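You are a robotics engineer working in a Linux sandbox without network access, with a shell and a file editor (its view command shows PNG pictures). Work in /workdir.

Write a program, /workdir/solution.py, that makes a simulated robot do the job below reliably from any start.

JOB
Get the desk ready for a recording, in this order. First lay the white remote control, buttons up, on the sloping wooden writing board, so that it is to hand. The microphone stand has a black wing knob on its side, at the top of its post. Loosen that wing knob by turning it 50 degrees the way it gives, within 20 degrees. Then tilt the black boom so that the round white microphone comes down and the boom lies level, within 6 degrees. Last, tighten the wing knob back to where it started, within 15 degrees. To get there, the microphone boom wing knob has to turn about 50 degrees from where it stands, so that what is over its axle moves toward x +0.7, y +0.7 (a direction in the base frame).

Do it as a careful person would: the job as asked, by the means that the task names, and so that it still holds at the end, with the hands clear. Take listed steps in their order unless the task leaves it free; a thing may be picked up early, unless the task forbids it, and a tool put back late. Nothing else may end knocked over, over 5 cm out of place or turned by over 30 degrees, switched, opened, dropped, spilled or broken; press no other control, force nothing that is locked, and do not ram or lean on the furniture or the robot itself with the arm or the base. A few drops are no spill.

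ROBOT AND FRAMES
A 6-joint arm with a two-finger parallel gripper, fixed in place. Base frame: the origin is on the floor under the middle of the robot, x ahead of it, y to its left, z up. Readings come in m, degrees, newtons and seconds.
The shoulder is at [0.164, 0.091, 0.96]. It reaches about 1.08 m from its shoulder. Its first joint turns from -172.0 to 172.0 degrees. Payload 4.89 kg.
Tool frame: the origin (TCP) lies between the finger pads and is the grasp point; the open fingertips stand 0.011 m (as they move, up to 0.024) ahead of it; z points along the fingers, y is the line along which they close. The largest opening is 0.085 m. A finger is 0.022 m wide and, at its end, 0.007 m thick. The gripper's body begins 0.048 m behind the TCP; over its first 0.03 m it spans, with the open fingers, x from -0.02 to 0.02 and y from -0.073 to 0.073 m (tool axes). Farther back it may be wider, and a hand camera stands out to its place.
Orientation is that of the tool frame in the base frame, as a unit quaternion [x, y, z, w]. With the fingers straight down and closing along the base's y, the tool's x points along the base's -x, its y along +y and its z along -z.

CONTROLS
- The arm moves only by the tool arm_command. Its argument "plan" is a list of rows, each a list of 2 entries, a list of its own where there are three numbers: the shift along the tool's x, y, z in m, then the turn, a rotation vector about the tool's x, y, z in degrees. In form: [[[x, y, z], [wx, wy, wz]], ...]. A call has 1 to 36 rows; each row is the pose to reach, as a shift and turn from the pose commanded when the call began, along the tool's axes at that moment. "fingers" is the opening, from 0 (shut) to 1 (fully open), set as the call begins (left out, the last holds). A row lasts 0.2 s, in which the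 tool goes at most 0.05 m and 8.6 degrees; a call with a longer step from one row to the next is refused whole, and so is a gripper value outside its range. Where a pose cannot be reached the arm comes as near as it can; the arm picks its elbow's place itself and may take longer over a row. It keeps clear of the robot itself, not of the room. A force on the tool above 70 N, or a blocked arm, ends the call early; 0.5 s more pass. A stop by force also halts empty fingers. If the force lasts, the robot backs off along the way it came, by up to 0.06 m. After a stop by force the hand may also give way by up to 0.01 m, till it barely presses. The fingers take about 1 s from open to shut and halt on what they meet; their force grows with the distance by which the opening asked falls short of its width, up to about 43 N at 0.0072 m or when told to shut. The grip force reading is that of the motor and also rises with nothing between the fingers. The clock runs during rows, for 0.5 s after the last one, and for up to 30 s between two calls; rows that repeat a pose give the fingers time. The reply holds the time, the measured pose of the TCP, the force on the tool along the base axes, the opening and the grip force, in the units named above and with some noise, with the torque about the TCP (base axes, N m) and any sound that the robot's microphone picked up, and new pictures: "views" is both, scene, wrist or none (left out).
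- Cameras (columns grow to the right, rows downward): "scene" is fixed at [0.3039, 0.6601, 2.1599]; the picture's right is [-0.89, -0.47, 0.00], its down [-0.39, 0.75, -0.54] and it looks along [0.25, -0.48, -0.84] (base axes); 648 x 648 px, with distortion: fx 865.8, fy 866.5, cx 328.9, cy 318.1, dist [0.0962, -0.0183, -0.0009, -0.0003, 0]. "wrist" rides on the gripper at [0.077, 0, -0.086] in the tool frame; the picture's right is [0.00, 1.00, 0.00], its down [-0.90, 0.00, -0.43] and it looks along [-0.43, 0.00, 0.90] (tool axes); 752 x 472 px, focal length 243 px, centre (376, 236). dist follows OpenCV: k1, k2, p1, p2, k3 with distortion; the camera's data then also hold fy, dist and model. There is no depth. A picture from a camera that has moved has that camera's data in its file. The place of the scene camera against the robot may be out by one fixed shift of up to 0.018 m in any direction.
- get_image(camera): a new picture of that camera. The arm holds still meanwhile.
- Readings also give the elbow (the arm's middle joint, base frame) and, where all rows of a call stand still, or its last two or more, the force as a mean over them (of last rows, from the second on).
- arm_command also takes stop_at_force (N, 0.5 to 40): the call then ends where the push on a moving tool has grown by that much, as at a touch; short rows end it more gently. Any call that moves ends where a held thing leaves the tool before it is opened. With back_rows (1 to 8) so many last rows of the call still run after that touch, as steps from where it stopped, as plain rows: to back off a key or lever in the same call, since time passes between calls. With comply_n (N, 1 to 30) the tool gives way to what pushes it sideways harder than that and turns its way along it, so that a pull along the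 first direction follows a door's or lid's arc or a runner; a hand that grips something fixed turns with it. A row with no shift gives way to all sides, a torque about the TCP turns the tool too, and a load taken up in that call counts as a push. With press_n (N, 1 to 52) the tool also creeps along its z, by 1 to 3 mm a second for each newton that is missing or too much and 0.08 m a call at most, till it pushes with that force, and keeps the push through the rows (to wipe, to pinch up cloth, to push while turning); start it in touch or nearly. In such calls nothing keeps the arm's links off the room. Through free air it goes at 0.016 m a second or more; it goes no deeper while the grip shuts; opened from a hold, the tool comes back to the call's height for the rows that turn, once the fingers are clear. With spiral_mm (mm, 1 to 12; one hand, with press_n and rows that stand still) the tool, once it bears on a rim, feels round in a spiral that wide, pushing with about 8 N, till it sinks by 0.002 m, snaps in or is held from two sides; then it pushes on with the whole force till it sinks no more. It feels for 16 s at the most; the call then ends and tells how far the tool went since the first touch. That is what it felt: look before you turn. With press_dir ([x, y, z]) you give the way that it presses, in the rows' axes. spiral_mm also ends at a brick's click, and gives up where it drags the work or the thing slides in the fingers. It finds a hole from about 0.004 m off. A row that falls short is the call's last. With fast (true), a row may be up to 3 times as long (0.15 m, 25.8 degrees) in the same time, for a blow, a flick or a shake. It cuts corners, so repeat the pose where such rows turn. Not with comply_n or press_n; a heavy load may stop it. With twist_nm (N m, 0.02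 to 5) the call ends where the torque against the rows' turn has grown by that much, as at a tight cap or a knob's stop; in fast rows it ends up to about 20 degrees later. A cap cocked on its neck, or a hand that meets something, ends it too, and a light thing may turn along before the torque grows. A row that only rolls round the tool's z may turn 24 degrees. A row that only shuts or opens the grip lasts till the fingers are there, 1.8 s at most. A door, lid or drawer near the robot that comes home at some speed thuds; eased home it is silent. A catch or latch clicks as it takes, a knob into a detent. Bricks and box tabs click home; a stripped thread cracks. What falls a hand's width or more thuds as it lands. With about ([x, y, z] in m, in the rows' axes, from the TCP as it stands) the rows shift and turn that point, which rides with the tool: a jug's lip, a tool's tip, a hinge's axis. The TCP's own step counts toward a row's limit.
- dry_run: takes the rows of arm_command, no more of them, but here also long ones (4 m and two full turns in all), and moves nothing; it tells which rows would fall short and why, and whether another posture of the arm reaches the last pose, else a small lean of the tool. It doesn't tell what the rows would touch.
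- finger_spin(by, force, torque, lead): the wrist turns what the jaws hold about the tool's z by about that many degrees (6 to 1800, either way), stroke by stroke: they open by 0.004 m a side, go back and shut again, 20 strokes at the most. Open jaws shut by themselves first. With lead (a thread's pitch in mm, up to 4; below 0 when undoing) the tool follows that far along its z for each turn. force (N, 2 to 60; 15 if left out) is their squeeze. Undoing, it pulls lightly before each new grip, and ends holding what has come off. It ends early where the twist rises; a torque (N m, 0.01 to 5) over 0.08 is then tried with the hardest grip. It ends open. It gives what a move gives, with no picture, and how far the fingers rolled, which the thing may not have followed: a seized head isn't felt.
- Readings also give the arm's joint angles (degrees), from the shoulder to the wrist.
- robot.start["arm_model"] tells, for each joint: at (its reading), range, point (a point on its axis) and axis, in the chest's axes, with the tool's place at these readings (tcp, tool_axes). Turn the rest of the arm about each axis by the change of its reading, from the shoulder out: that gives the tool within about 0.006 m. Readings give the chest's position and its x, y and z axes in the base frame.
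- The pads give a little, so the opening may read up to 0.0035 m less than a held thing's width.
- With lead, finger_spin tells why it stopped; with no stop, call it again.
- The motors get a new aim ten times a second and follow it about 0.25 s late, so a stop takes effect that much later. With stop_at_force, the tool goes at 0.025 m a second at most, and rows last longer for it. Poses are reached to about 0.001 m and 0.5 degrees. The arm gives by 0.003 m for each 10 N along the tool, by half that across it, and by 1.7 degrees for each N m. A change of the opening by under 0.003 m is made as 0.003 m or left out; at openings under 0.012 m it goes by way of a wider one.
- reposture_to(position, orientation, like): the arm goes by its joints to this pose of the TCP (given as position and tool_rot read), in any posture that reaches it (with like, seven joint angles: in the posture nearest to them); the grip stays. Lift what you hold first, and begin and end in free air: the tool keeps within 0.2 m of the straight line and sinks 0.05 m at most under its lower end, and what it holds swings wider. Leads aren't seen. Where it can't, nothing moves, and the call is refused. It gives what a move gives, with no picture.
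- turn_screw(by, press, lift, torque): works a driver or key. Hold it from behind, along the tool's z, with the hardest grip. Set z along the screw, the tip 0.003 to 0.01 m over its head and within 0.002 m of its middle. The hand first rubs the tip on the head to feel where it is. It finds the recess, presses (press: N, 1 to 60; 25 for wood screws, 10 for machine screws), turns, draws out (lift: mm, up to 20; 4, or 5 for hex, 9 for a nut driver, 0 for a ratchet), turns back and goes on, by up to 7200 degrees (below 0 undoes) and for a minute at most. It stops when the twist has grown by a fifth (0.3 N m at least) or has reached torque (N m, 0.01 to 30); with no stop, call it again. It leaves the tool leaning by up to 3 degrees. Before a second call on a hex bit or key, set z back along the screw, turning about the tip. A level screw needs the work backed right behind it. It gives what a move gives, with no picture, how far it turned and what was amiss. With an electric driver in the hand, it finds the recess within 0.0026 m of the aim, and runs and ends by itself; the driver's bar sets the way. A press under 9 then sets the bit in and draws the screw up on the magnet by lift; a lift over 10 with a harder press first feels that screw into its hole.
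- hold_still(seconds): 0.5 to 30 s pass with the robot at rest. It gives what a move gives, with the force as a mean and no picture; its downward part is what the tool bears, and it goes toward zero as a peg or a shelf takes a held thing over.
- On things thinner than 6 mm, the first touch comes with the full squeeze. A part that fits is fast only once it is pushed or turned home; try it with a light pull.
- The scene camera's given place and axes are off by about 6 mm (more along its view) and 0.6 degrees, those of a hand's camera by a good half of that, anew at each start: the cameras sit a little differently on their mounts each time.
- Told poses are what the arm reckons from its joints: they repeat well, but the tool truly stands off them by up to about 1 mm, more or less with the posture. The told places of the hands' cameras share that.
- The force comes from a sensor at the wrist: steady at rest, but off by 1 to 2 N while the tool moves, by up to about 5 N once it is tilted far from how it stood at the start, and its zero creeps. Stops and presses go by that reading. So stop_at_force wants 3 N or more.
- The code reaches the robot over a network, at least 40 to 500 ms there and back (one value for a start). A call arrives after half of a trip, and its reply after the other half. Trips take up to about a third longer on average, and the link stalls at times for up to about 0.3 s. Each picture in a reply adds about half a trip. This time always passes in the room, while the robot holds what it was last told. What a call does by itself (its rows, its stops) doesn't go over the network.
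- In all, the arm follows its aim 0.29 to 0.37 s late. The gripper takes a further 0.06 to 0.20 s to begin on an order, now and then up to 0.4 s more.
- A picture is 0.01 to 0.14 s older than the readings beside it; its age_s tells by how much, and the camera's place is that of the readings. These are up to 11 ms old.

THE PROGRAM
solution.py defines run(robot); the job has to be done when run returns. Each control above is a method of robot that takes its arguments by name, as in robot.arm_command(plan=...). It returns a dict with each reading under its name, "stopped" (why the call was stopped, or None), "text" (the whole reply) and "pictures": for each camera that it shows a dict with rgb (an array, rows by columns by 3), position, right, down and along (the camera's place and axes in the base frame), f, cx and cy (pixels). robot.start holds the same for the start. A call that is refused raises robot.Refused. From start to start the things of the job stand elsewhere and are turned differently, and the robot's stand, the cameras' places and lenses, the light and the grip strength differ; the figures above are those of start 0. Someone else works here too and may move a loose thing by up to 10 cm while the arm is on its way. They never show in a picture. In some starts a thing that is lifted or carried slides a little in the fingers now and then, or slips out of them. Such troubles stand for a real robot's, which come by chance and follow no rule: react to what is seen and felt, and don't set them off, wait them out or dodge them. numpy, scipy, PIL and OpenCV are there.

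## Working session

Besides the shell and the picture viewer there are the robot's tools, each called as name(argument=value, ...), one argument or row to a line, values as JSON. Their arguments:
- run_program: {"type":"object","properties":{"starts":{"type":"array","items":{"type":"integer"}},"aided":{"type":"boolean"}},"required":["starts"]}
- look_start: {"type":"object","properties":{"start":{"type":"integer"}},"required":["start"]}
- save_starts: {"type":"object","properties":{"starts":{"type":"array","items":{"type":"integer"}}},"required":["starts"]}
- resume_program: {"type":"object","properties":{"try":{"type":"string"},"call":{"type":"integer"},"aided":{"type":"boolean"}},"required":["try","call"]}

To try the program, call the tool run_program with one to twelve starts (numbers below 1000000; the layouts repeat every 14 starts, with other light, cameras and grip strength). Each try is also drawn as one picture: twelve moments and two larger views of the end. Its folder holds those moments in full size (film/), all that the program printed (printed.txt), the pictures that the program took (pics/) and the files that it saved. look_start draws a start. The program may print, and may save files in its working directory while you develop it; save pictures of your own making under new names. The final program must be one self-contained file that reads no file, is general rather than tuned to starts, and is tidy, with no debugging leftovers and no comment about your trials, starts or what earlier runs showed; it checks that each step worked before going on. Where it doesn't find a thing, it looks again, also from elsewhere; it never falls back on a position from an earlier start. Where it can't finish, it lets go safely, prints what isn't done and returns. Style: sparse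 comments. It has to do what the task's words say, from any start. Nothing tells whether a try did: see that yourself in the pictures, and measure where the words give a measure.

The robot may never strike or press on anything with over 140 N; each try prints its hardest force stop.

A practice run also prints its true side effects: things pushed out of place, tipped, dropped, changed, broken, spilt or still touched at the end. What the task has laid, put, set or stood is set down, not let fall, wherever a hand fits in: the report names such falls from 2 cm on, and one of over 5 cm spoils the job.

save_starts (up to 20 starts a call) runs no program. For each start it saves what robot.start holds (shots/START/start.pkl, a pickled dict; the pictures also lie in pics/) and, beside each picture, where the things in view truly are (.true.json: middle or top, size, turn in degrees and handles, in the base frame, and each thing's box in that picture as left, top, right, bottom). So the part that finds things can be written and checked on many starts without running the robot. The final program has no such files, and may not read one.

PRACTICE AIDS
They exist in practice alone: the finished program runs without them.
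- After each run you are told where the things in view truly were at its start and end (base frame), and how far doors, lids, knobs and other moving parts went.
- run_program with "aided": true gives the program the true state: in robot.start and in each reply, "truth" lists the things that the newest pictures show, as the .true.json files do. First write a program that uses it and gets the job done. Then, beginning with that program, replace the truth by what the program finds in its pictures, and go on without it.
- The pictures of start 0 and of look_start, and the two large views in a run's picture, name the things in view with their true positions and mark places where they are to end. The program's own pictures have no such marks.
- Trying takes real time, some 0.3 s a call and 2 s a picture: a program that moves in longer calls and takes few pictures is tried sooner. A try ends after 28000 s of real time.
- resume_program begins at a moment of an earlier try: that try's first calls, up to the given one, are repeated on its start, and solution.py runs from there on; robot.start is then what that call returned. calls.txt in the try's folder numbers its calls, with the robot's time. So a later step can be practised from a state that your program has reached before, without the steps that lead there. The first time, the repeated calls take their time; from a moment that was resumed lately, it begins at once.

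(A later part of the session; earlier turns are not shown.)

View /workdir/m0.png

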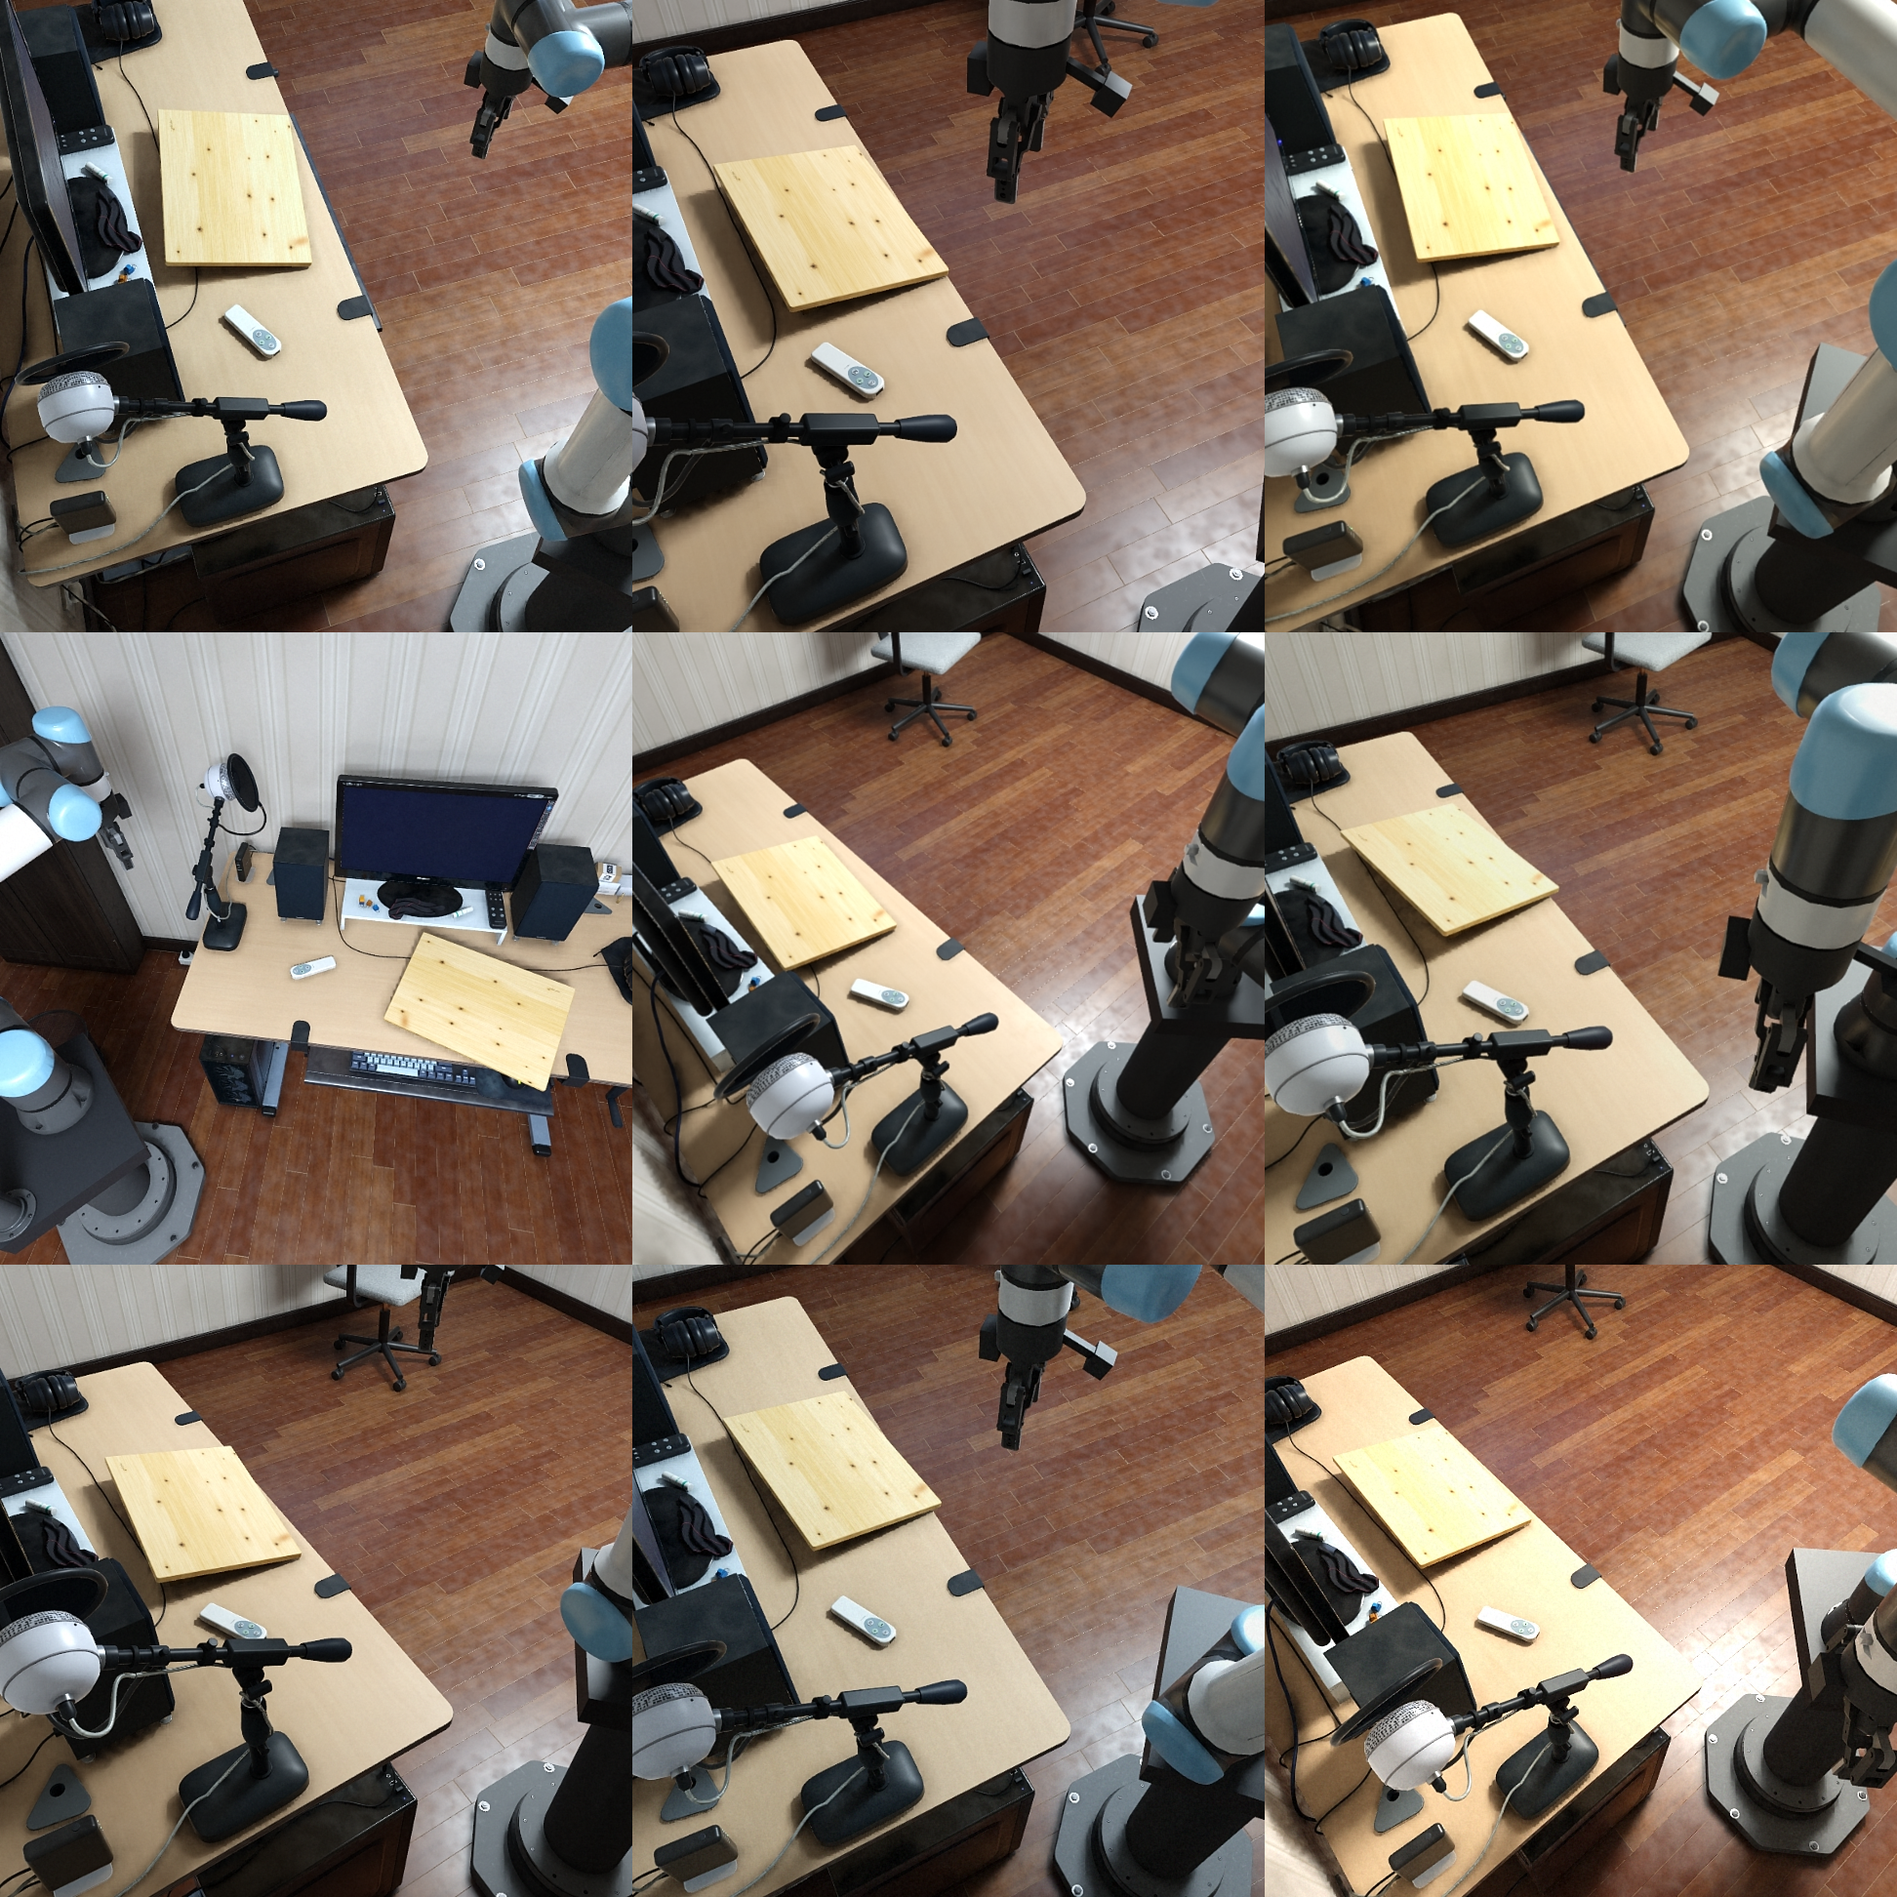

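```bash
cd /workdir; python3 -c "
from PIL import Image
import json
W=Image.new('RGB',(752*2,472*3))
for j,i in enumerate([1,3,4,7,10,13]):
    W.paste(Image.open(f'shots/{i}/pics/000_wrist.png'),(752*(j%2),472*(j//2)))
W.save('m0.png')
W=Image.new('RGB',(1500,1000))
import numpy as np
for j,i in enumerate([1,5,6,9,10,15]):
    t=[x for x in json.load(open(f'shots/{i}/pics/000_scene.true.json'))['things'] if 'wing' in x['name']][0]['box']
    cx,cy=(t[0]+t[2])//2,(t[1]+t[3])//2
    im=Image.open(f'shots/{i}/pics/000_scene.png').crop((cx-60,cy-60,cx+60,cy+60)).resize((500,500),Image.BICUBIC)
    im=Image.fromarray((255*(np.asarray(im)/255.)**0.55).astype('uint8'))
    W.paste(im,(500*(j%3),500*(j//3)))
W.save('m1.png')
"
```

```text
(no output)
```

View /workdir/m0.png

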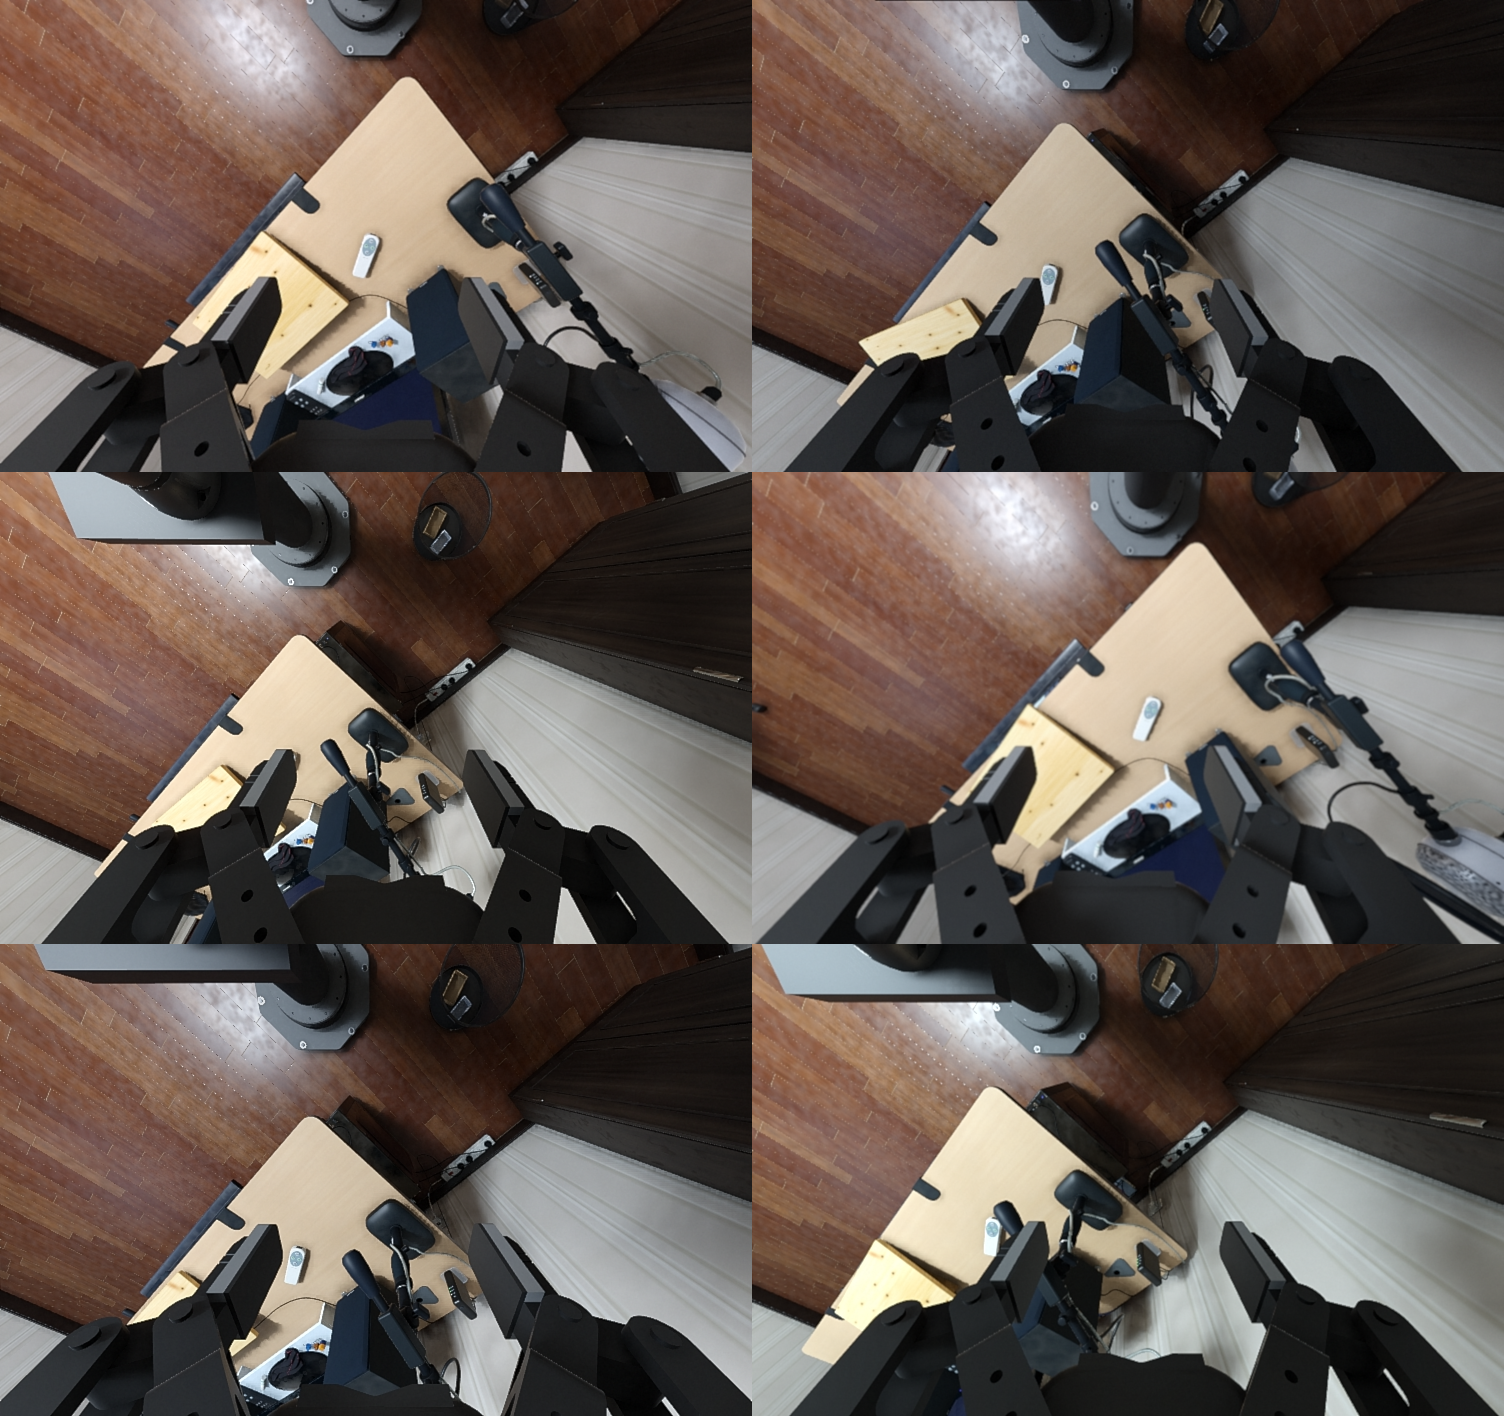

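View /workdir/m1.png

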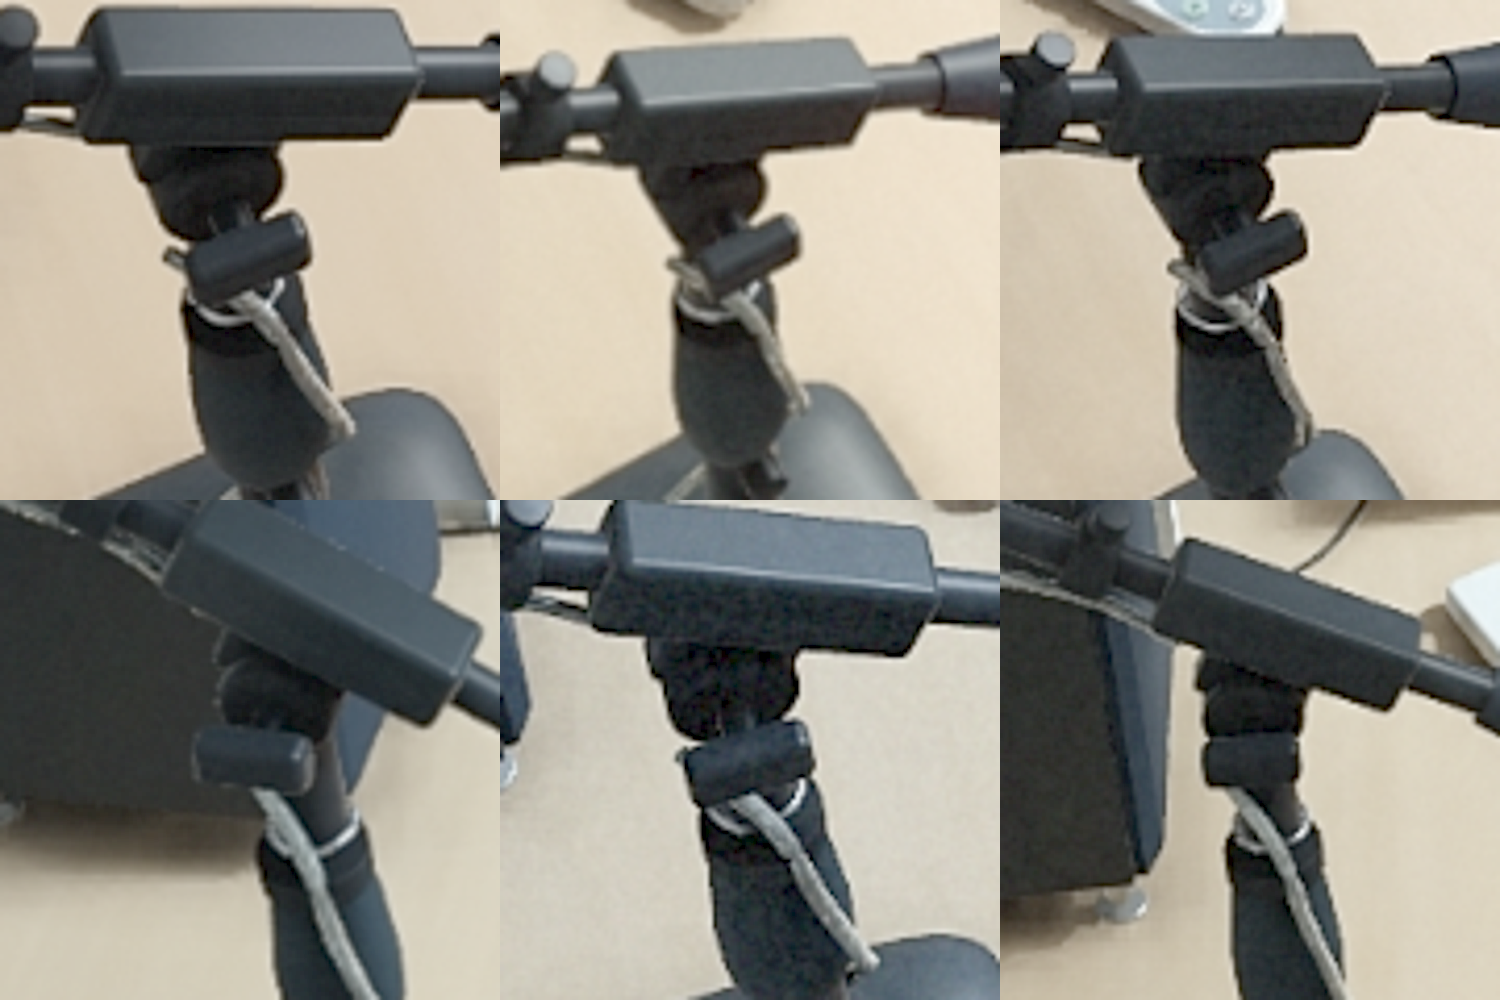

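```bash
mkdir -p /workdir/dev; cd /workdir; cat > dev/kin.py <<'E'
import pickle,json,numpy as np,cv2
from scipy.spatial.transform import Rotation as Rot
def load(i): return pickle.load(open(f'/workdir/shots/{i}/start.pkl','rb'))
def truth(i,cam='scene'): return {t['name']:t for t in json.load(open(f'/workdir/shots/{i}/pics/000_{cam}.true.json'))['things']}
M=load(0)['arm_model']
IDX=[0,1,3,4,5,6]
def fk(q):
    R=np.eye(3);t=np.zeros(3);pts=[];ax=[]
    for k,j in enumerate(IDX):
        p=R@np.array(M['point'][j])+t; a=R@np.array(M['axis'][j]); a/=np.linalg.norm(a)
        pts.append(p+[0,0,.96]);ax.append(a)
        Q=Rot.from_rotvec(a*np.radians(q[k]-M['at'][j])).as_matrix()
        R=Q@R;t=Q@(t-p)+p
    return R@np.array(M['tcp'])+t+[0,0,.96],R@np.array(M['tool_axes']).T,np.array(pts),np.array(ax)
LO=np.array([M['range'][j][0] for j in IDX]);HI=np.array([M['range'][j][1] for j in IDX])
def ik(p,R,q0,it=60):
    q=np.array(q0,float)
    for _ in range(it):
        pp,RR,pts,ax=fk(q)
        e=np.r_[p-pp,Rot.from_matrix(R@RR.T).as_rotvec()*.3]
        if np.abs(e).max()<1e-5:break
        J=np.array([np.r_[np.cross(a,pp-o),a*.3] for a,o in zip(ax,pts)]).T
        d=np.degrees(np.linalg.solve(J.T@J+1e-5*np.eye(6),J.T@e))
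        q+=d*min(1,15/np.abs(d).max())
    return q,np.abs(e).max()
def ray(c,u,v):
    x=np.array([[[u,v]]],float)
    K=np.array([[c['f'],0,c['cx']],[0,c.get('fy',c['f']),c['cy']],[0,0,1]])
    n=cv2.undistortPoints(x,K,np.array(c.get('dist',np.zeros(5)),float))[0,0]
    return n[0]*np.array(c['right'])+n[1]*np.array(c['down'])+np.array(c['along'])
def onz(c,u,v,z):
    d=ray(c,u,v);p=np.array(c['position']);return p+d*(z-p[2])/d[2]
E
cat > dev/t1.py <<'E'
from kin import *
c=load(4)['pictures']['wrist']
piv=np.array([.62,.335,0]);a=np.array([-.7071,.7071,0]);b=np.array([.7071,.7071,0])
for n,uv,z in [('wardrobe corner',(490,148),0),('wardrobe front far',(640,2),0),('wardrobe/wall',(510,175),0),('wall',(420,222),0),('desk corner',(300,160),.707),('desk back corner',(468,320),.707),('bin',(438,60),0)]:
    p=onz(c,*uv,z);print(n,p.round(3),'a,b rel. pivot',((p-piv)@a).round(3),((p-piv)@b).round(3))
q0=[-49.0, 0.7, 79.5, 80.2, 90.0, -49.0]
print(fk(q0)[:2]);print(LO,HI)
for piv in [(.656,.229),(.549,.265),(.585,.3),(.62,.335),(.656,.3),(.585,.229)]:
  k=np.r_[piv,.979]+.03*a
  for yaw in (0,15,25,35):
   for sg in (1,-1):
    z=Rot.from_euler('z',yaw,degrees=True).apply(-a);y=np.array([0,0,sg*1.]);R=np.c_[np.cross(y,z),y,z]
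    q=[30,-10,110,-10,150,0];o=[]
    for th in (0,25,50):
        Q=Rot.from_rotvec(a*np.radians(th)).as_matrix()
        q,e=ik(k,Q@R,q);o.append((q.round(0).tolist(),round(e,4)))
    print(piv,yaw,sg,'camside(b)',round(R[:,0]@b,1),o[0],o[2])
E
cd dev; python3 t1.py
```

```text
wardrobe corner [0.384 0.933 0.   ] a,b rel. pivot 0.59 0.256
wardrobe front far [-0.195  1.445  0.   ] a,b rel. pivot 1.361 0.208
wardrobe/wall [0.523 1.07  0.   ] a,b rel. pivot 0.589 0.451
wall [0.8   0.601 0.   ] a,b rel. pivot 0.061 0.315
desk corner [0.344 0.147 0.707] a,b rel. pivot 0.063 -0.328
desk back corner [0.877 0.657 0.707] a,b rel. pivot 0.046 0.41
bin [0.006 0.62  0.   ] a,b rel. pivot 0.636 -0.233
(array([ 0.48359009, -0.28294284,  1.20965369]), array([[-1.00000026e+00, -1.88352651e-06, -8.55216920e-05],
       [-1.84936107e-06,  1.00000026e+00,  6.82515089e-05],
       [ 8.56615852e-05,  6.81116856e-05, -1.00000003e+00]]))
[-170.  -95.    2.  -66. -170. -175.] [170. 112. 164. 273. 170. 175.]
(0.656, 0.229) 0 1 camside(b) 1.0 ([33.0, 55.0, 91.0, -124.0, 168.0, 90.0], np.float64(0.0)) ([33.0, 55.0, 91.0, -124.0, 168.0, 40.0], np.float64(0.0))
(0.656, 0.229) 0 -1 camside(b) -1.0 ([33.0, 55.0, 91.0, 236.0, 168.0, -90.0], np.float64(0.0)) ([33.0, 55.0, 91.0, 236.0, 168.0, -140.0], np.float64(0.0))
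(0.656, 0.229) 15 1 camside(b) 1.0 ([31.0, 51.0, 103.0, -116.0, 151.0, 90.0], np.float64(0.0)) ([31.0, 42.0, 108.0, -147.0, 154.0, 65.0], np.float64(0.0))
(0.656, 0.229) 15 -1 camside(b) -1.0 ([31.0, 51.0, 103.0, 244.0, 151.0, -90.0], np.float64(0.0)) ([31.0, 42.0, 108.0, 213.0, 154.0, -115.0], np.float64(0.0))
(0.656, 0.229) 25 1 camside(b) 0.9 ([28.0, 48.0, 110.0, -112.0, 138.0, 90.0], np.float64(0.0)) ([29.0, 35.0, 114.0, -153.0, 143.0, 69.0], np.float64(0.0))
(0.656, 0.229) 25 -1 camside(b) -0.9 ([28.0, 48.0, 110.0, 248.0, 138.0, -90.0], np.float64(0.0)) ([29.0, 35.0, 114.0, 207.0, 143.0, -111.0], np.float64(0.0))
(0.656, 0.229) 35 1 camside(b) 0.8 ([23.0, 46.0, 116.0, -107.0, 123.0, 90.0], np.float64(0.0)) ([26.0, 29.0, 118.0, -158.0, 131.0, 70.0], np.float64(0.0))
(0.656, 0.229) 35 -1 camside(b) -0.8 ([23.0, 46.0, 116.0, 253.0, 123.0, -90.0], np.float64(0.0)) ([26.0, 29.0, 118.0, 202.0, 131.0, -110.0], np.float64(0.0))
(0.549, 0.265) 0 1 camside(b) 1.0 ([43.0, 52.0, 98.0, -119.0, 178.0, 90.0], np.float64(0.0)) ([43.0, 52.0, 98.0, -119.0, 178.0, 40.0], np.float64(0.0))
(0.549, 0.265) 0 -1 camside(b) -1.0 ([43.0, 52.0, 98.0, 241.0, 178.0, -90.0], np.float64(0.0)) ([43.0, 52.0, 98.0, 241.0, 178.0, -140.0], np.float64(0.0))
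(0.549, 0.265) 15 1 camside(b) 1.0 ([41.0, 48.0, 110.0, -112.0, 161.0, 90.0], np.float64(0.0)) ([42.0, 36.0, 118.0, -158.0, 163.0, 81.0], np.float64(0.0))
(0.549, 0.265) 15 -1 camside(b) -1.0 ([41.0, 48.0, 110.0, 248.0, 161.0, -90.0], np.float64(0.0)) ([42.0, 36.0, 118.0, 202.0, 163.0, -99.0], np.float64(0.0))
(0.549, 0.265) 25 1 camside(b) 0.9 ([39.0, 46.0, 117.0, -107.0, 149.0, 90.0], np.float64(0.0)) ([40.0, 29.0, 123.0, -160.0, 151.0, 81.0], np.float64(0.0))
(0.549, 0.265) 25 -1 camside(b) -0.9 ([39.0, 46.0, 117.0, 253.0, 149.0, -90.0], np.float64(0.0)) ([40.0, 29.0, 123.0, 200.0, 151.0, -99.0], np.float64(0.0))
(0.549, 0.265) 35 1 camside(b) 0.8 ([36.0, 45.0, 124.0, -102.0, 136.0, 90.0], np.float64(0.0)) ([37.0, 23.0, 127.0, -162.0, 139.0, 80.0], np.float64(0.0))
(0.549, 0.265) 35 -1 camside(b) -0.8 ([35.0, 45.0, 124.0, 258.0, 135.0, -90.0], np.float64(0.0)) ([37.0, 23.0, 127.0, 198.0, 139.0, -100.0], np.float64(0.0))
(0.585, 0.3) 0 1 camside(b) 1.0 ([43.0, 56.0, 89.0, -125.0, 178.0, 90.0], np.float64(0.0)) ([43.0, 56.0, 89.0, -125.0, 178.0, 40.0], np.float64(0.0))
(0.585, 0.3) 0 -1 camside(b) -1.0 ([43.0, 56.0, 89.0, 235.0, 178.0, -90.0], np.float64(0.0)) ([43.0, 56.0, 89.0, 235.0, 178.0, -140.0], np.float64(0.0))
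(0.585, 0.3) 15 1 camside(b) 1.0 ([42.0, 51.0, 101.0, -118.0, 162.0, 90.0], np.float64(0.0)) ([42.0, 39.0, 110.0, -163.0, 163.0, 82.0], np.float64(0.0))
(0.585, 0.3) 15 -1 camside(b) -1.0 ([42.0, 51.0, 101.0, 242.0, 162.0, -90.0], np.float64(0.0)) ([42.0, 39.0, 110.0, 197.0, 163.0, -98.0], np.float64(0.0))
(0.585, 0.3) 25 1 camside(b) 0.9 ([40.0, 49.0, 109.0, -113.0, 150.0, 90.0], np.float64(0.0)) ([40.0, 33.0, 115.0, -165.0, 152.0, 82.0], np.float64(0.0))
(0.585, 0.3) 25 -1 camside(b) -0.9 ([40.0, 49.0, 109.0, 247.0, 150.0, -90.0], np.float64(0.0)) ([40.0, 33.0, 115.0, 195.0, 152.0, -98.0], np.float64(0.0))
(0.585, 0.3) 35 1 camside(b) 0.8 ([37.0, 47.0, 115.0, -108.0, 137.0, 90.0], np.float64(0.0)) ([37.0, 27.0, 119.0, -167.0, 140.0, 81.0], np.float64(0.0))
(0.585, 0.3) 35 -1 camside(b) -0.8 ([37.0, 47.0, 115.0, 252.0, 137.0, -90.0], np.float64(0.0)) ([37.0, 27.0, 119.0, 193.0, 140.0, -99.0], np.float64(0.0))
(0.62, 0.335) 0 1 camside(b) 1.0 ([43.0, 60.0, 78.0, -132.0, 178.0, 90.0], np.float64(0.0)) ([43.0, 60.0, 78.0, -132.0, 178.0, 40.0], np.float64(0.0))
(0.62, 0.335) 0 -1 camside(b) -1.0 ([43.0, 60.0, 78.0, 228.0, 178.0, -90.0], np.float64(0.0)) ([43.0, 60.0, 78.0, 228.0, 178.0, -140.0], np.float64(0.0))
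(0.62, 0.335) 15 1 camside(b) 1.0 ([42.0, 55.0, 92.0, -124.0, 162.0, 90.0], np.float64(0.0)) ([42.0, 43.0, 101.0, -169.0, 163.0, 83.0], np.float64(0.0))
(0.62, 0.335) 15 -1 camside(b) -1.0 ([42.0, 55.0, 92.0, 236.0, 162.0, -90.0], np.float64(0.0)) ([42.0, 43.0, 101.0, 191.0, 163.0, -98.0], np.float64(0.0))
(0.62, 0.335) 25 1 camside(b) 0.9 ([40.0, 52.0, 100.0, -119.0, 150.0, 90.0], np.float64(0.0)) ([41.0, 37.0, 106.0, -170.0, 152.0, 83.0], np.float64(0.0))
(0.62, 0.335) 25 -1 camside(b) -0.9 ([40.0, 52.0, 100.0, 241.0, 150.0, -90.0], np.float64(0.0)) ([41.0, 37.0, 106.0, 190.0, 152.0, -97.0], np.float64(0.0))
(0.62, 0.335) 35 1 camside(b) 0.8 ([37.0, 49.0, 107.0, -114.0, 137.0, 90.0], np.float64(0.0)) ([38.0, 32.0, 111.0, -171.0, 140.0, 82.0], np.float64(0.0))
(0.62, 0.335) 35 -1 camside(b) -0.8 ([37.0, 49.0, 107.0, 246.0, 137.0, -90.0], np.float64(0.0)) ([38.0, 32.0, 111.0, 189.0, 140.0, -98.0], np.float64(0.0))
(0.656, 0.3) 0 1 camside(b) 1.0 ([39.0, 59.0, 80.0, -131.0, 174.0, 90.0], np.float64(0.0)) ([39.0, 60.0, 80.0, -131.0, 174.0, 40.0], np.float64(0.0))
(0.656, 0.3) 0 -1 camside(b) -1.0 ([39.0, 59.0, 80.0, 229.0, 174.0, -90.0], np.float64(0.0)) ([39.0, 59.0, 80.0, 229.0, 174.0, -140.0], np.float64(0.0))
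(0.656, 0.3) 15 1 camside(b) 1.0 ([37.0, 54.0, 93.0, -123.0, 157.0, 90.0], np.float64(0.0)) ([37.0, 44.0, 100.0, -159.0, 159.0, 73.0], np.float64(0.0))
(0.656, 0.3) 15 -1 camside(b) -1.0 ([37.0, 54.0, 93.0, 237.0, 157.0, -90.0], np.float64(0.0)) ([37.0, 44.0, 100.0, 201.0, 159.0, -107.0], np.float64(0.0))
(0.656, 0.3) 25 1 camside(b) 0.9 ([35.0, 51.0, 101.0, -118.0, 145.0, 90.0], np.float64(0.0)) ([35.0, 38.0, 106.0, -164.0, 148.0, 76.0], np.float64(0.0))
(0.656, 0.3) 25 -1 camside(b) -0.9 ([35.0, 51.0, 101.0, 242.0, 145.0, -90.0], np.float64(0.0)) ([35.0, 38.0, 106.0, 196.0, 148.0, -104.0], np.float64(0.0))
(0.656, 0.3) 35 1 camside(b) 0.8 ([31.0, 49.0, 108.0, -113.0, 131.0, 90.0], np.float64(0.0)) ([33.0, 32.0, 110.0, -167.0, 136.0, 76.0], np.float64(0.0))
(0.656, 0.3) 35 -1 camside(b) -0.8 ([31.0, 49.0, 108.0, 247.0, 131.0, -90.0], np.float64(0.0)) ([33.0, 32.0, 110.0, 193.0, 136.0, -104.0], np.float64(0.0))
(0.585, 0.229) 0 1 camside(b) 1.0 ([37.0, 52.0, 100.0, -118.0, 172.0, 90.0], np.float64(0.0)) ([37.0, 52.0, 100.0, -118.0, 172.0, 40.0], np.float64(0.0))
(0.585, 0.229) 0 -1 camside(b) -1.0 ([37.0, 52.0, 100.0, 242.0, 172.0, -90.0], np.float64(0.0)) ([37.0, 52.0, 100.0, 242.0, 172.0, -140.0], np.float64(0.0))
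(0.585, 0.229) 15 1 camside(b) 1.0 ([35.0, 48.0, 111.0, -111.0, 155.0, 90.0], np.float64(0.0)) ([36.0, 38.0, 117.0, -147.0, 158.0, 71.0], np.float64(0.0))
(0.585, 0.229) 15 -1 camside(b) -1.0 ([35.0, 48.0, 111.0, 249.0, 155.0, -90.0], np.float64(0.0)) ([36.0, 38.0, 117.0, 213.0, 158.0, -109.0], np.float64(0.0))
(0.585, 0.229) 25 1 camside(b) 0.9 ([32.0, 46.0, 118.0, -106.0, 142.0, 90.0], np.float64(0.0)) ([33.0, 30.0, 123.0, -152.0, 146.0, 74.0], np.float64(0.0))
(0.585, 0.229) 25 -1 camside(b) -0.9 ([32.0, 46.0, 118.0, 254.0, 142.0, -90.0], np.float64(0.0)) ([33.0, 30.0, 123.0, 208.0, 146.0, -106.0], np.float64(0.0))
(0.585, 0.229) 35 1 camside(b) 0.8 ([28.0, 44.0, 125.0, -101.0, 128.0, 90.0], np.float64(0.0)) ([30.0, 24.0, 127.0, -157.0, 134.0, 74.0], np.float64(0.0))
(0.585, 0.229) 35 -1 camside(b) -0.8 ([28.0, 44.0, 125.0, 259.0, 128.0, -90.0], np.float64(0.0)) ([30.0, 24.0, 127.0, 203.0, 134.0, -106.0], np.float64(0.0))
```

```bash
cd /workdir; cat > dev/base.py <<'E'
import numpy as np, cv2, pickle
from scipy.spatial.transform import Rotation as Rot
UP=np.array([0,0,1.])
def unit(v):
    v=np.asarray(v,float);return v/np.linalg.norm(v)
def turn(ax,deg): return Rot.from_rotvec(unit(ax)*np.radians(deg)).as_matrix()
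def frame(z,x):
    z=unit(z);x=unit(np.asarray(x,float)-z*(z@x));return np.c_[x,np.cross(z,x),z]
class Arm:
    def __init__(s,robot):
        s.r=robot;s.log=[];s.take(robot.start)
    def take(s,rep):
        s.rep=rep;s.p=np.array(rep['position']);s.R=Rot.from_quat(rep['tool_rot']).as_matrix()
        s.log.append({k:v for k,v in rep.items() if k not in('scene','wrist')})
        print('t%.1f'%rep['t'],rep['position'],'F',rep['wrist_force'],'T',rep['wrist_torque'],'w',rep['grip_width'],rep['grasp_force'],rep['joint angles'],rep['stopped'] or '')
        return rep
    def path(s,poses,**kw):
        for i in range(0,len(poses),36):
            ch=poses[i:i+36]
            rows=[[(s.R.T@(p-s.p)).tolist(),np.degrees(Rot.from_matrix(s.R.T@R).as_rotvec()).tolist()] for p,R in ch]
            k=dict(kw)
            if i+36<len(poses):k.pop('views',None)
            s.take(s.r.arm_command(plan=rows,**k))
            if s.rep['stopped']:print(s.rep['text']);break
        return s.rep
    def go(s,p,R=None,step=.04,deg=7,hold=1,**kw):
        R=s.R if R is None else R
        w=Rot.from_matrix(s.R.T@R).as_rotvec()
        n=int(max(1,np.ceil(np.linalg.norm(p-s.p)/step),np.ceil(np.degrees(np.linalg.norm(w))/deg)))
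        ps=[(s.p+(p-s.p)*k/n,s.R@Rot.from_rotvec(w*k/n).as_matrix()) for k in range(1,n+1)]
        return s.path(ps+[ps[-1]]*hold,**kw)
    def dump(s): pickle.dump(s.log,open('log.pkl','wb'))
E
cat dev/base.py > solution.py; cat >> solution.py <<'E'
def run(robot):
    A=Arm(robot)
    T={t['name']:t for t in robot.start['truth']} if isinstance(robot.start['truth'],list) else print(robot.start['truth'])
    piv=np.array(T['microphone boom']['pivot']);a=unit([-1,1,0]);b=unit([1,1,0])
    S=lambda x,y,z:piv+x*b+y*a+z*UP
    D=lambda x,y,z:x*b+y*a+z*UP
    try:
        A.go(S(-.15,-.2,.22),frame(-UP,-b),views='wrist')
        A.go(S(-.10,-.10,.10),frame(D(0,1,-1.3),-a),views='wrist')
        A.go(S(-.10,-.05,.22),frame(-UP,-b))
        A.go(S(-.06,0,.13),frame(-UP,-b),views='wrist')
        A.go(S(0.03,0,.14),frame(-UP,-b),views='wrist')
        A.go(S(-.02,.10,.2),frame(-UP,a),views='wrist')
        A.go(S(-.02,.15,.16),frame(D(0,-1,-1),a),views='wrist')
        A.go(S(0,.12,.08),frame(D(0,-1,-1),a),views='wrist')
        A.go(S(0,.07,.035),frame(D(0,-1,-1),a),views='wrist')
        A.go(S(-.05,.075,.035),frame(D(0,-1,-1),a),views='wrist')
        A.go(S(0,.10,.02),frame(D(0,-1,-1),a),views='both')
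        A.go(S(0,.055,.015),frame(D(0,-1,-1),a),views='both')
        A.go(S(0,.15,.15),frame(D(0,-1,-1),a))
    finally: A.dump()
E
```

```text
(no output)
```

run_program(
  starts=[1],
  aided=true,
)

```text
start 1: the program ran to its end; ended at 34 s after 13 calls; force stops 0; side effects: none; picture: runs/002_start1/film.png
truly, at the start (base frame, m): white remote control middle [0.801, 0.02, 0.715], turned 72.0 degrees; wooden writing slope middle [0.982, -0.277, 0.741], turned -41.0 degrees; microphone boom wing knob middle [0.635, 0.32, 0.979], turned to 0.0 degrees (shut 0.0, open 90.0); microphone boom middle [0.674, 0.307, 1.013], turned to 25.0 degrees (shut 0.0, open 35.0); microphone boom swivel middle [0.656, 0.3, 0.977], turned to -0.0 degrees (shut 0.0, open 60.0)
truly, at the end (base frame, m): white remote control middle [0.801, 0.02, 0.715], turned 72.0 degrees; wooden writing slope middle [0.982, -0.277, 0.741], turned -41.0 degrees; microphone boom wing knob middle [0.635, 0.32, 0.979], turned to 0.0 degrees (shut 0.0, open 90.0); microphone boom middle [0.674, 0.307, 1.013], turned to 25.0 degrees (shut 0.0, open 35.0); microphone lead loop middle [0.75, 0.442, 1.074]; microphone boom swivel middle [0.656, 0.3, 0.977], turned to -0.0 degrees (shut 0.0, open 60.0); microphone back plug middle [0.77, 0.467, 1.103], turned -45.0 degrees; microphone middle [0.809, 0.429, 1.117], turned to -0.0 degrees (shut 0.0, open 30.0); pop filter middle [0.847, 0.381, 1.127], turned to 0.0 degrees (shut 0.0, open 45.0); microphone stand middle [0.677, 0.315, 0.834], turned -45.0 degrees; router power button middle [0.84, 0.467, 0.819], slid to -0.0 (shut 0.0, open 0.002)
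truly, parts that move: microphone boom wing knob turns from 0 (shut) to 90 (open) degrees: 0 at the start, 0 to 0 on the way, 0 at the end; microphone boom turns from 0 (shut) to 35 (open) degrees: 25 at the start, 25 to 25 on the way, 25 at the end; microphone boom swivel turns from 0 (shut) to 60 (open) degrees: -0 at the start, -0 to -0 on the way, -0 at the end; pop filter turns from 0 (shut) to 45 (open) degrees: 0 at the start, 0 to 0 on the way, 0 at the end; microphone turns from 0 (shut) to 30 (open) degrees: -0 at the start, -0 to -0 on the way, -0 at the end; white remote's on button slides from 0 (shut) to 1 (open) mm: -0 at the start, -0 to -0 on the way, -0 at the end; white remote's warmer button slides from 0 (shut) to 1 (open) mm: -0 at the start, -0 to -0 on the way, -0 at the end; white remote's cooler button slides from 0 (shut) to 1 (open) mm: -0 at the start, -0 to -0 on the way, -0 at the end
t0.0 [0.5335, 0.0434, 1.2093] F [0.0, 0.0, 0.0] T [0.0, 0.0, 0.0] w 0.0853 0.0 [-11.2, -4.0, 0.0, 84.1, 80.1, 90.0, -11.2] 
t2.5 [0.6917, 0.0527, 1.1987] F [-0.1, 0.0, -0.1] T [0.01, -0.01, 0.01] w 0.0853 0.0 [-7.4, 18.7, 0.0, 59.8, 78.3, 90.2, -52.2] 
t6.7 [0.6557, 0.1586, 1.0795] F [1.4, -0.2, 0.4] T [-0.05, 0.24, 0.05] w 0.0853 0.0 [-6.6, 29.7, 0.0, 61.1, 59.9, 67.7, -148.4] 
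t10.8 [0.6215, 0.1946, 1.1986] F [0.3, -0.1, -0.2] T [0.02, 0.03, -0.01] w 0.0853 0.0 [6.0, 12.8, 0.0, 67.4, 79.9, 89.9, -38.9] 
t12.7 [0.6137, 0.2571, 1.1091] F [0.3, -0.2, 0.3] T [0.04, 0.03, 0.0] w 0.0853 0.1 [12.3, 14.2, 0.0, 78.9, 93.2, 90.3, -32.6] 
t14.7 [0.6771, 0.3212, 1.1192] F [-0.1, -0.4, -0.1] T [0.05, -0.02, 0.01] w 0.0853 0.0 [16.3, 26.8, 0.0, 60.1, 86.8, 89.9, -28.6] 
t18.7 [0.5714, 0.3566, 1.1789] F [0.3, 0.0, -0.2] T [0.01, 0.03, 0.0] w 0.0853 0.1 [22.5, 16.4, 0.0, 65.8, 82.4, 90.2, 67.6] 
t21.5 [0.5354, 0.3922, 1.1395] F [-1.6, 1.5, -0.6] T [-0.14, -0.25, 0.08] w 0.0853 0.2 [42.9, 16.6, 0.0, 82.2, 100.9, 134.7, 87.2] 
t23.5 [0.572, 0.3837, 1.0586] F [-2.1, 1.7, -0.2] T [-0.15, -0.29, 0.1] w 0.0853 0.0 [40.2, 21.7, 0.0, 88.1, 114.1, 134.8, 83.4] 
t25.2 [0.6057, 0.3499, 1.0138] F [-2.1, 1.8, -0.5] T [-0.17, -0.29, 0.1] w 0.0853 0.0 [35.8, 23.9, 0.0, 93.6, 127.1, 134.3, 76.6] 
t27.1 [0.568, 0.318, 1.014] F [-1.7, 1.6, -0.7] T [-0.16, -0.26, 0.08] w 0.0853 0.2 [35.4, 18.0, 0.0, 102.0, 129.5, 134.4, 76.7] 
t28.8 [0.5852, 0.3702, 0.9998] F [-1.9, 1.7, -0.7] T [-0.17, -0.29, 0.09] w 0.0853 0.0 [38.4, 24.8, 0.0, 93.4, 124.3, 134.6, 80.9] 
t30.8 [0.6172, 0.3386, 0.9932] F [-2.0, 1.8, -0.7] T [-0.18, -0.28, 0.09] w 0.0853 0.0 [34.3, 25.5, 0.0, 94.8, 130.8, 134.1, 75.3] 
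t33.4 [0.5494, 0.4061, 1.1296] F [-1.7, 2.1, -0.8] T [-0.22, -0.28, 0.03] w 0.0853 0.0 [43.0, 19.6, 0.0, 79.6, 101.0, 135.0, 87.2]
```

```bash
cd /workdir; ls runs/002_start1 runs/002_start1/pics; cat > dev/mont.py <<'E'
import sys,glob,numpy as np
from PIL import Image
out=sys.argv[1];cols=int(sys.argv[2]);g=float(sys.argv[3]);fs=sys.argv[4:]
ims=[Image.open(f).convert('RGB') for f in fs];w=max(i.width for i in ims);h=max(i.height for i in ims)
W=Image.new('RGB',(w*cols,h*((len(ims)+cols-1)//cols)))
for j,i in enumerate(ims):W.paste(Image.fromarray((255*(np.asarray(i)/255.)**g).astype('uint8')),(w*(j%cols),h*(j//cols)))
W.save(out)
E
python3 dev/mont.py m0.png 2 0.7 $(ls runs/002_start1/pics/*wrist.png | head -7 | tail -6);python3 dev/mont.py m1.png 2 0.7 $(ls runs/002_start1/pics/*wrist.png | tail -n 5) 
```

```text
runs/002_start1:
calls.txt
film
film.png
log.pkl
pics
printed.txt
solution.py

runs/002_start1/pics:
000_scene.json
000_scene.png
000_wrist.json
000_wrist.png
001_wrist.json
001_wrist.png
002_wrist.json
002_wrist.png
005_wrist.json
005_wrist.png
007_wrist.json
007_wrist.png
008_wrist.json
008_wrist.png
010_wrist.json
010_wrist.png
011_wrist.json
011_wrist.png
012_wrist.json
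012_wrist.png
014_wrist.json
014_wrist.png
015_scene.json
015_scene.png
015_wrist.json
015_wrist.png
016_scene.json
016_scene.png
016_wrist.json
016_wrist.png
```

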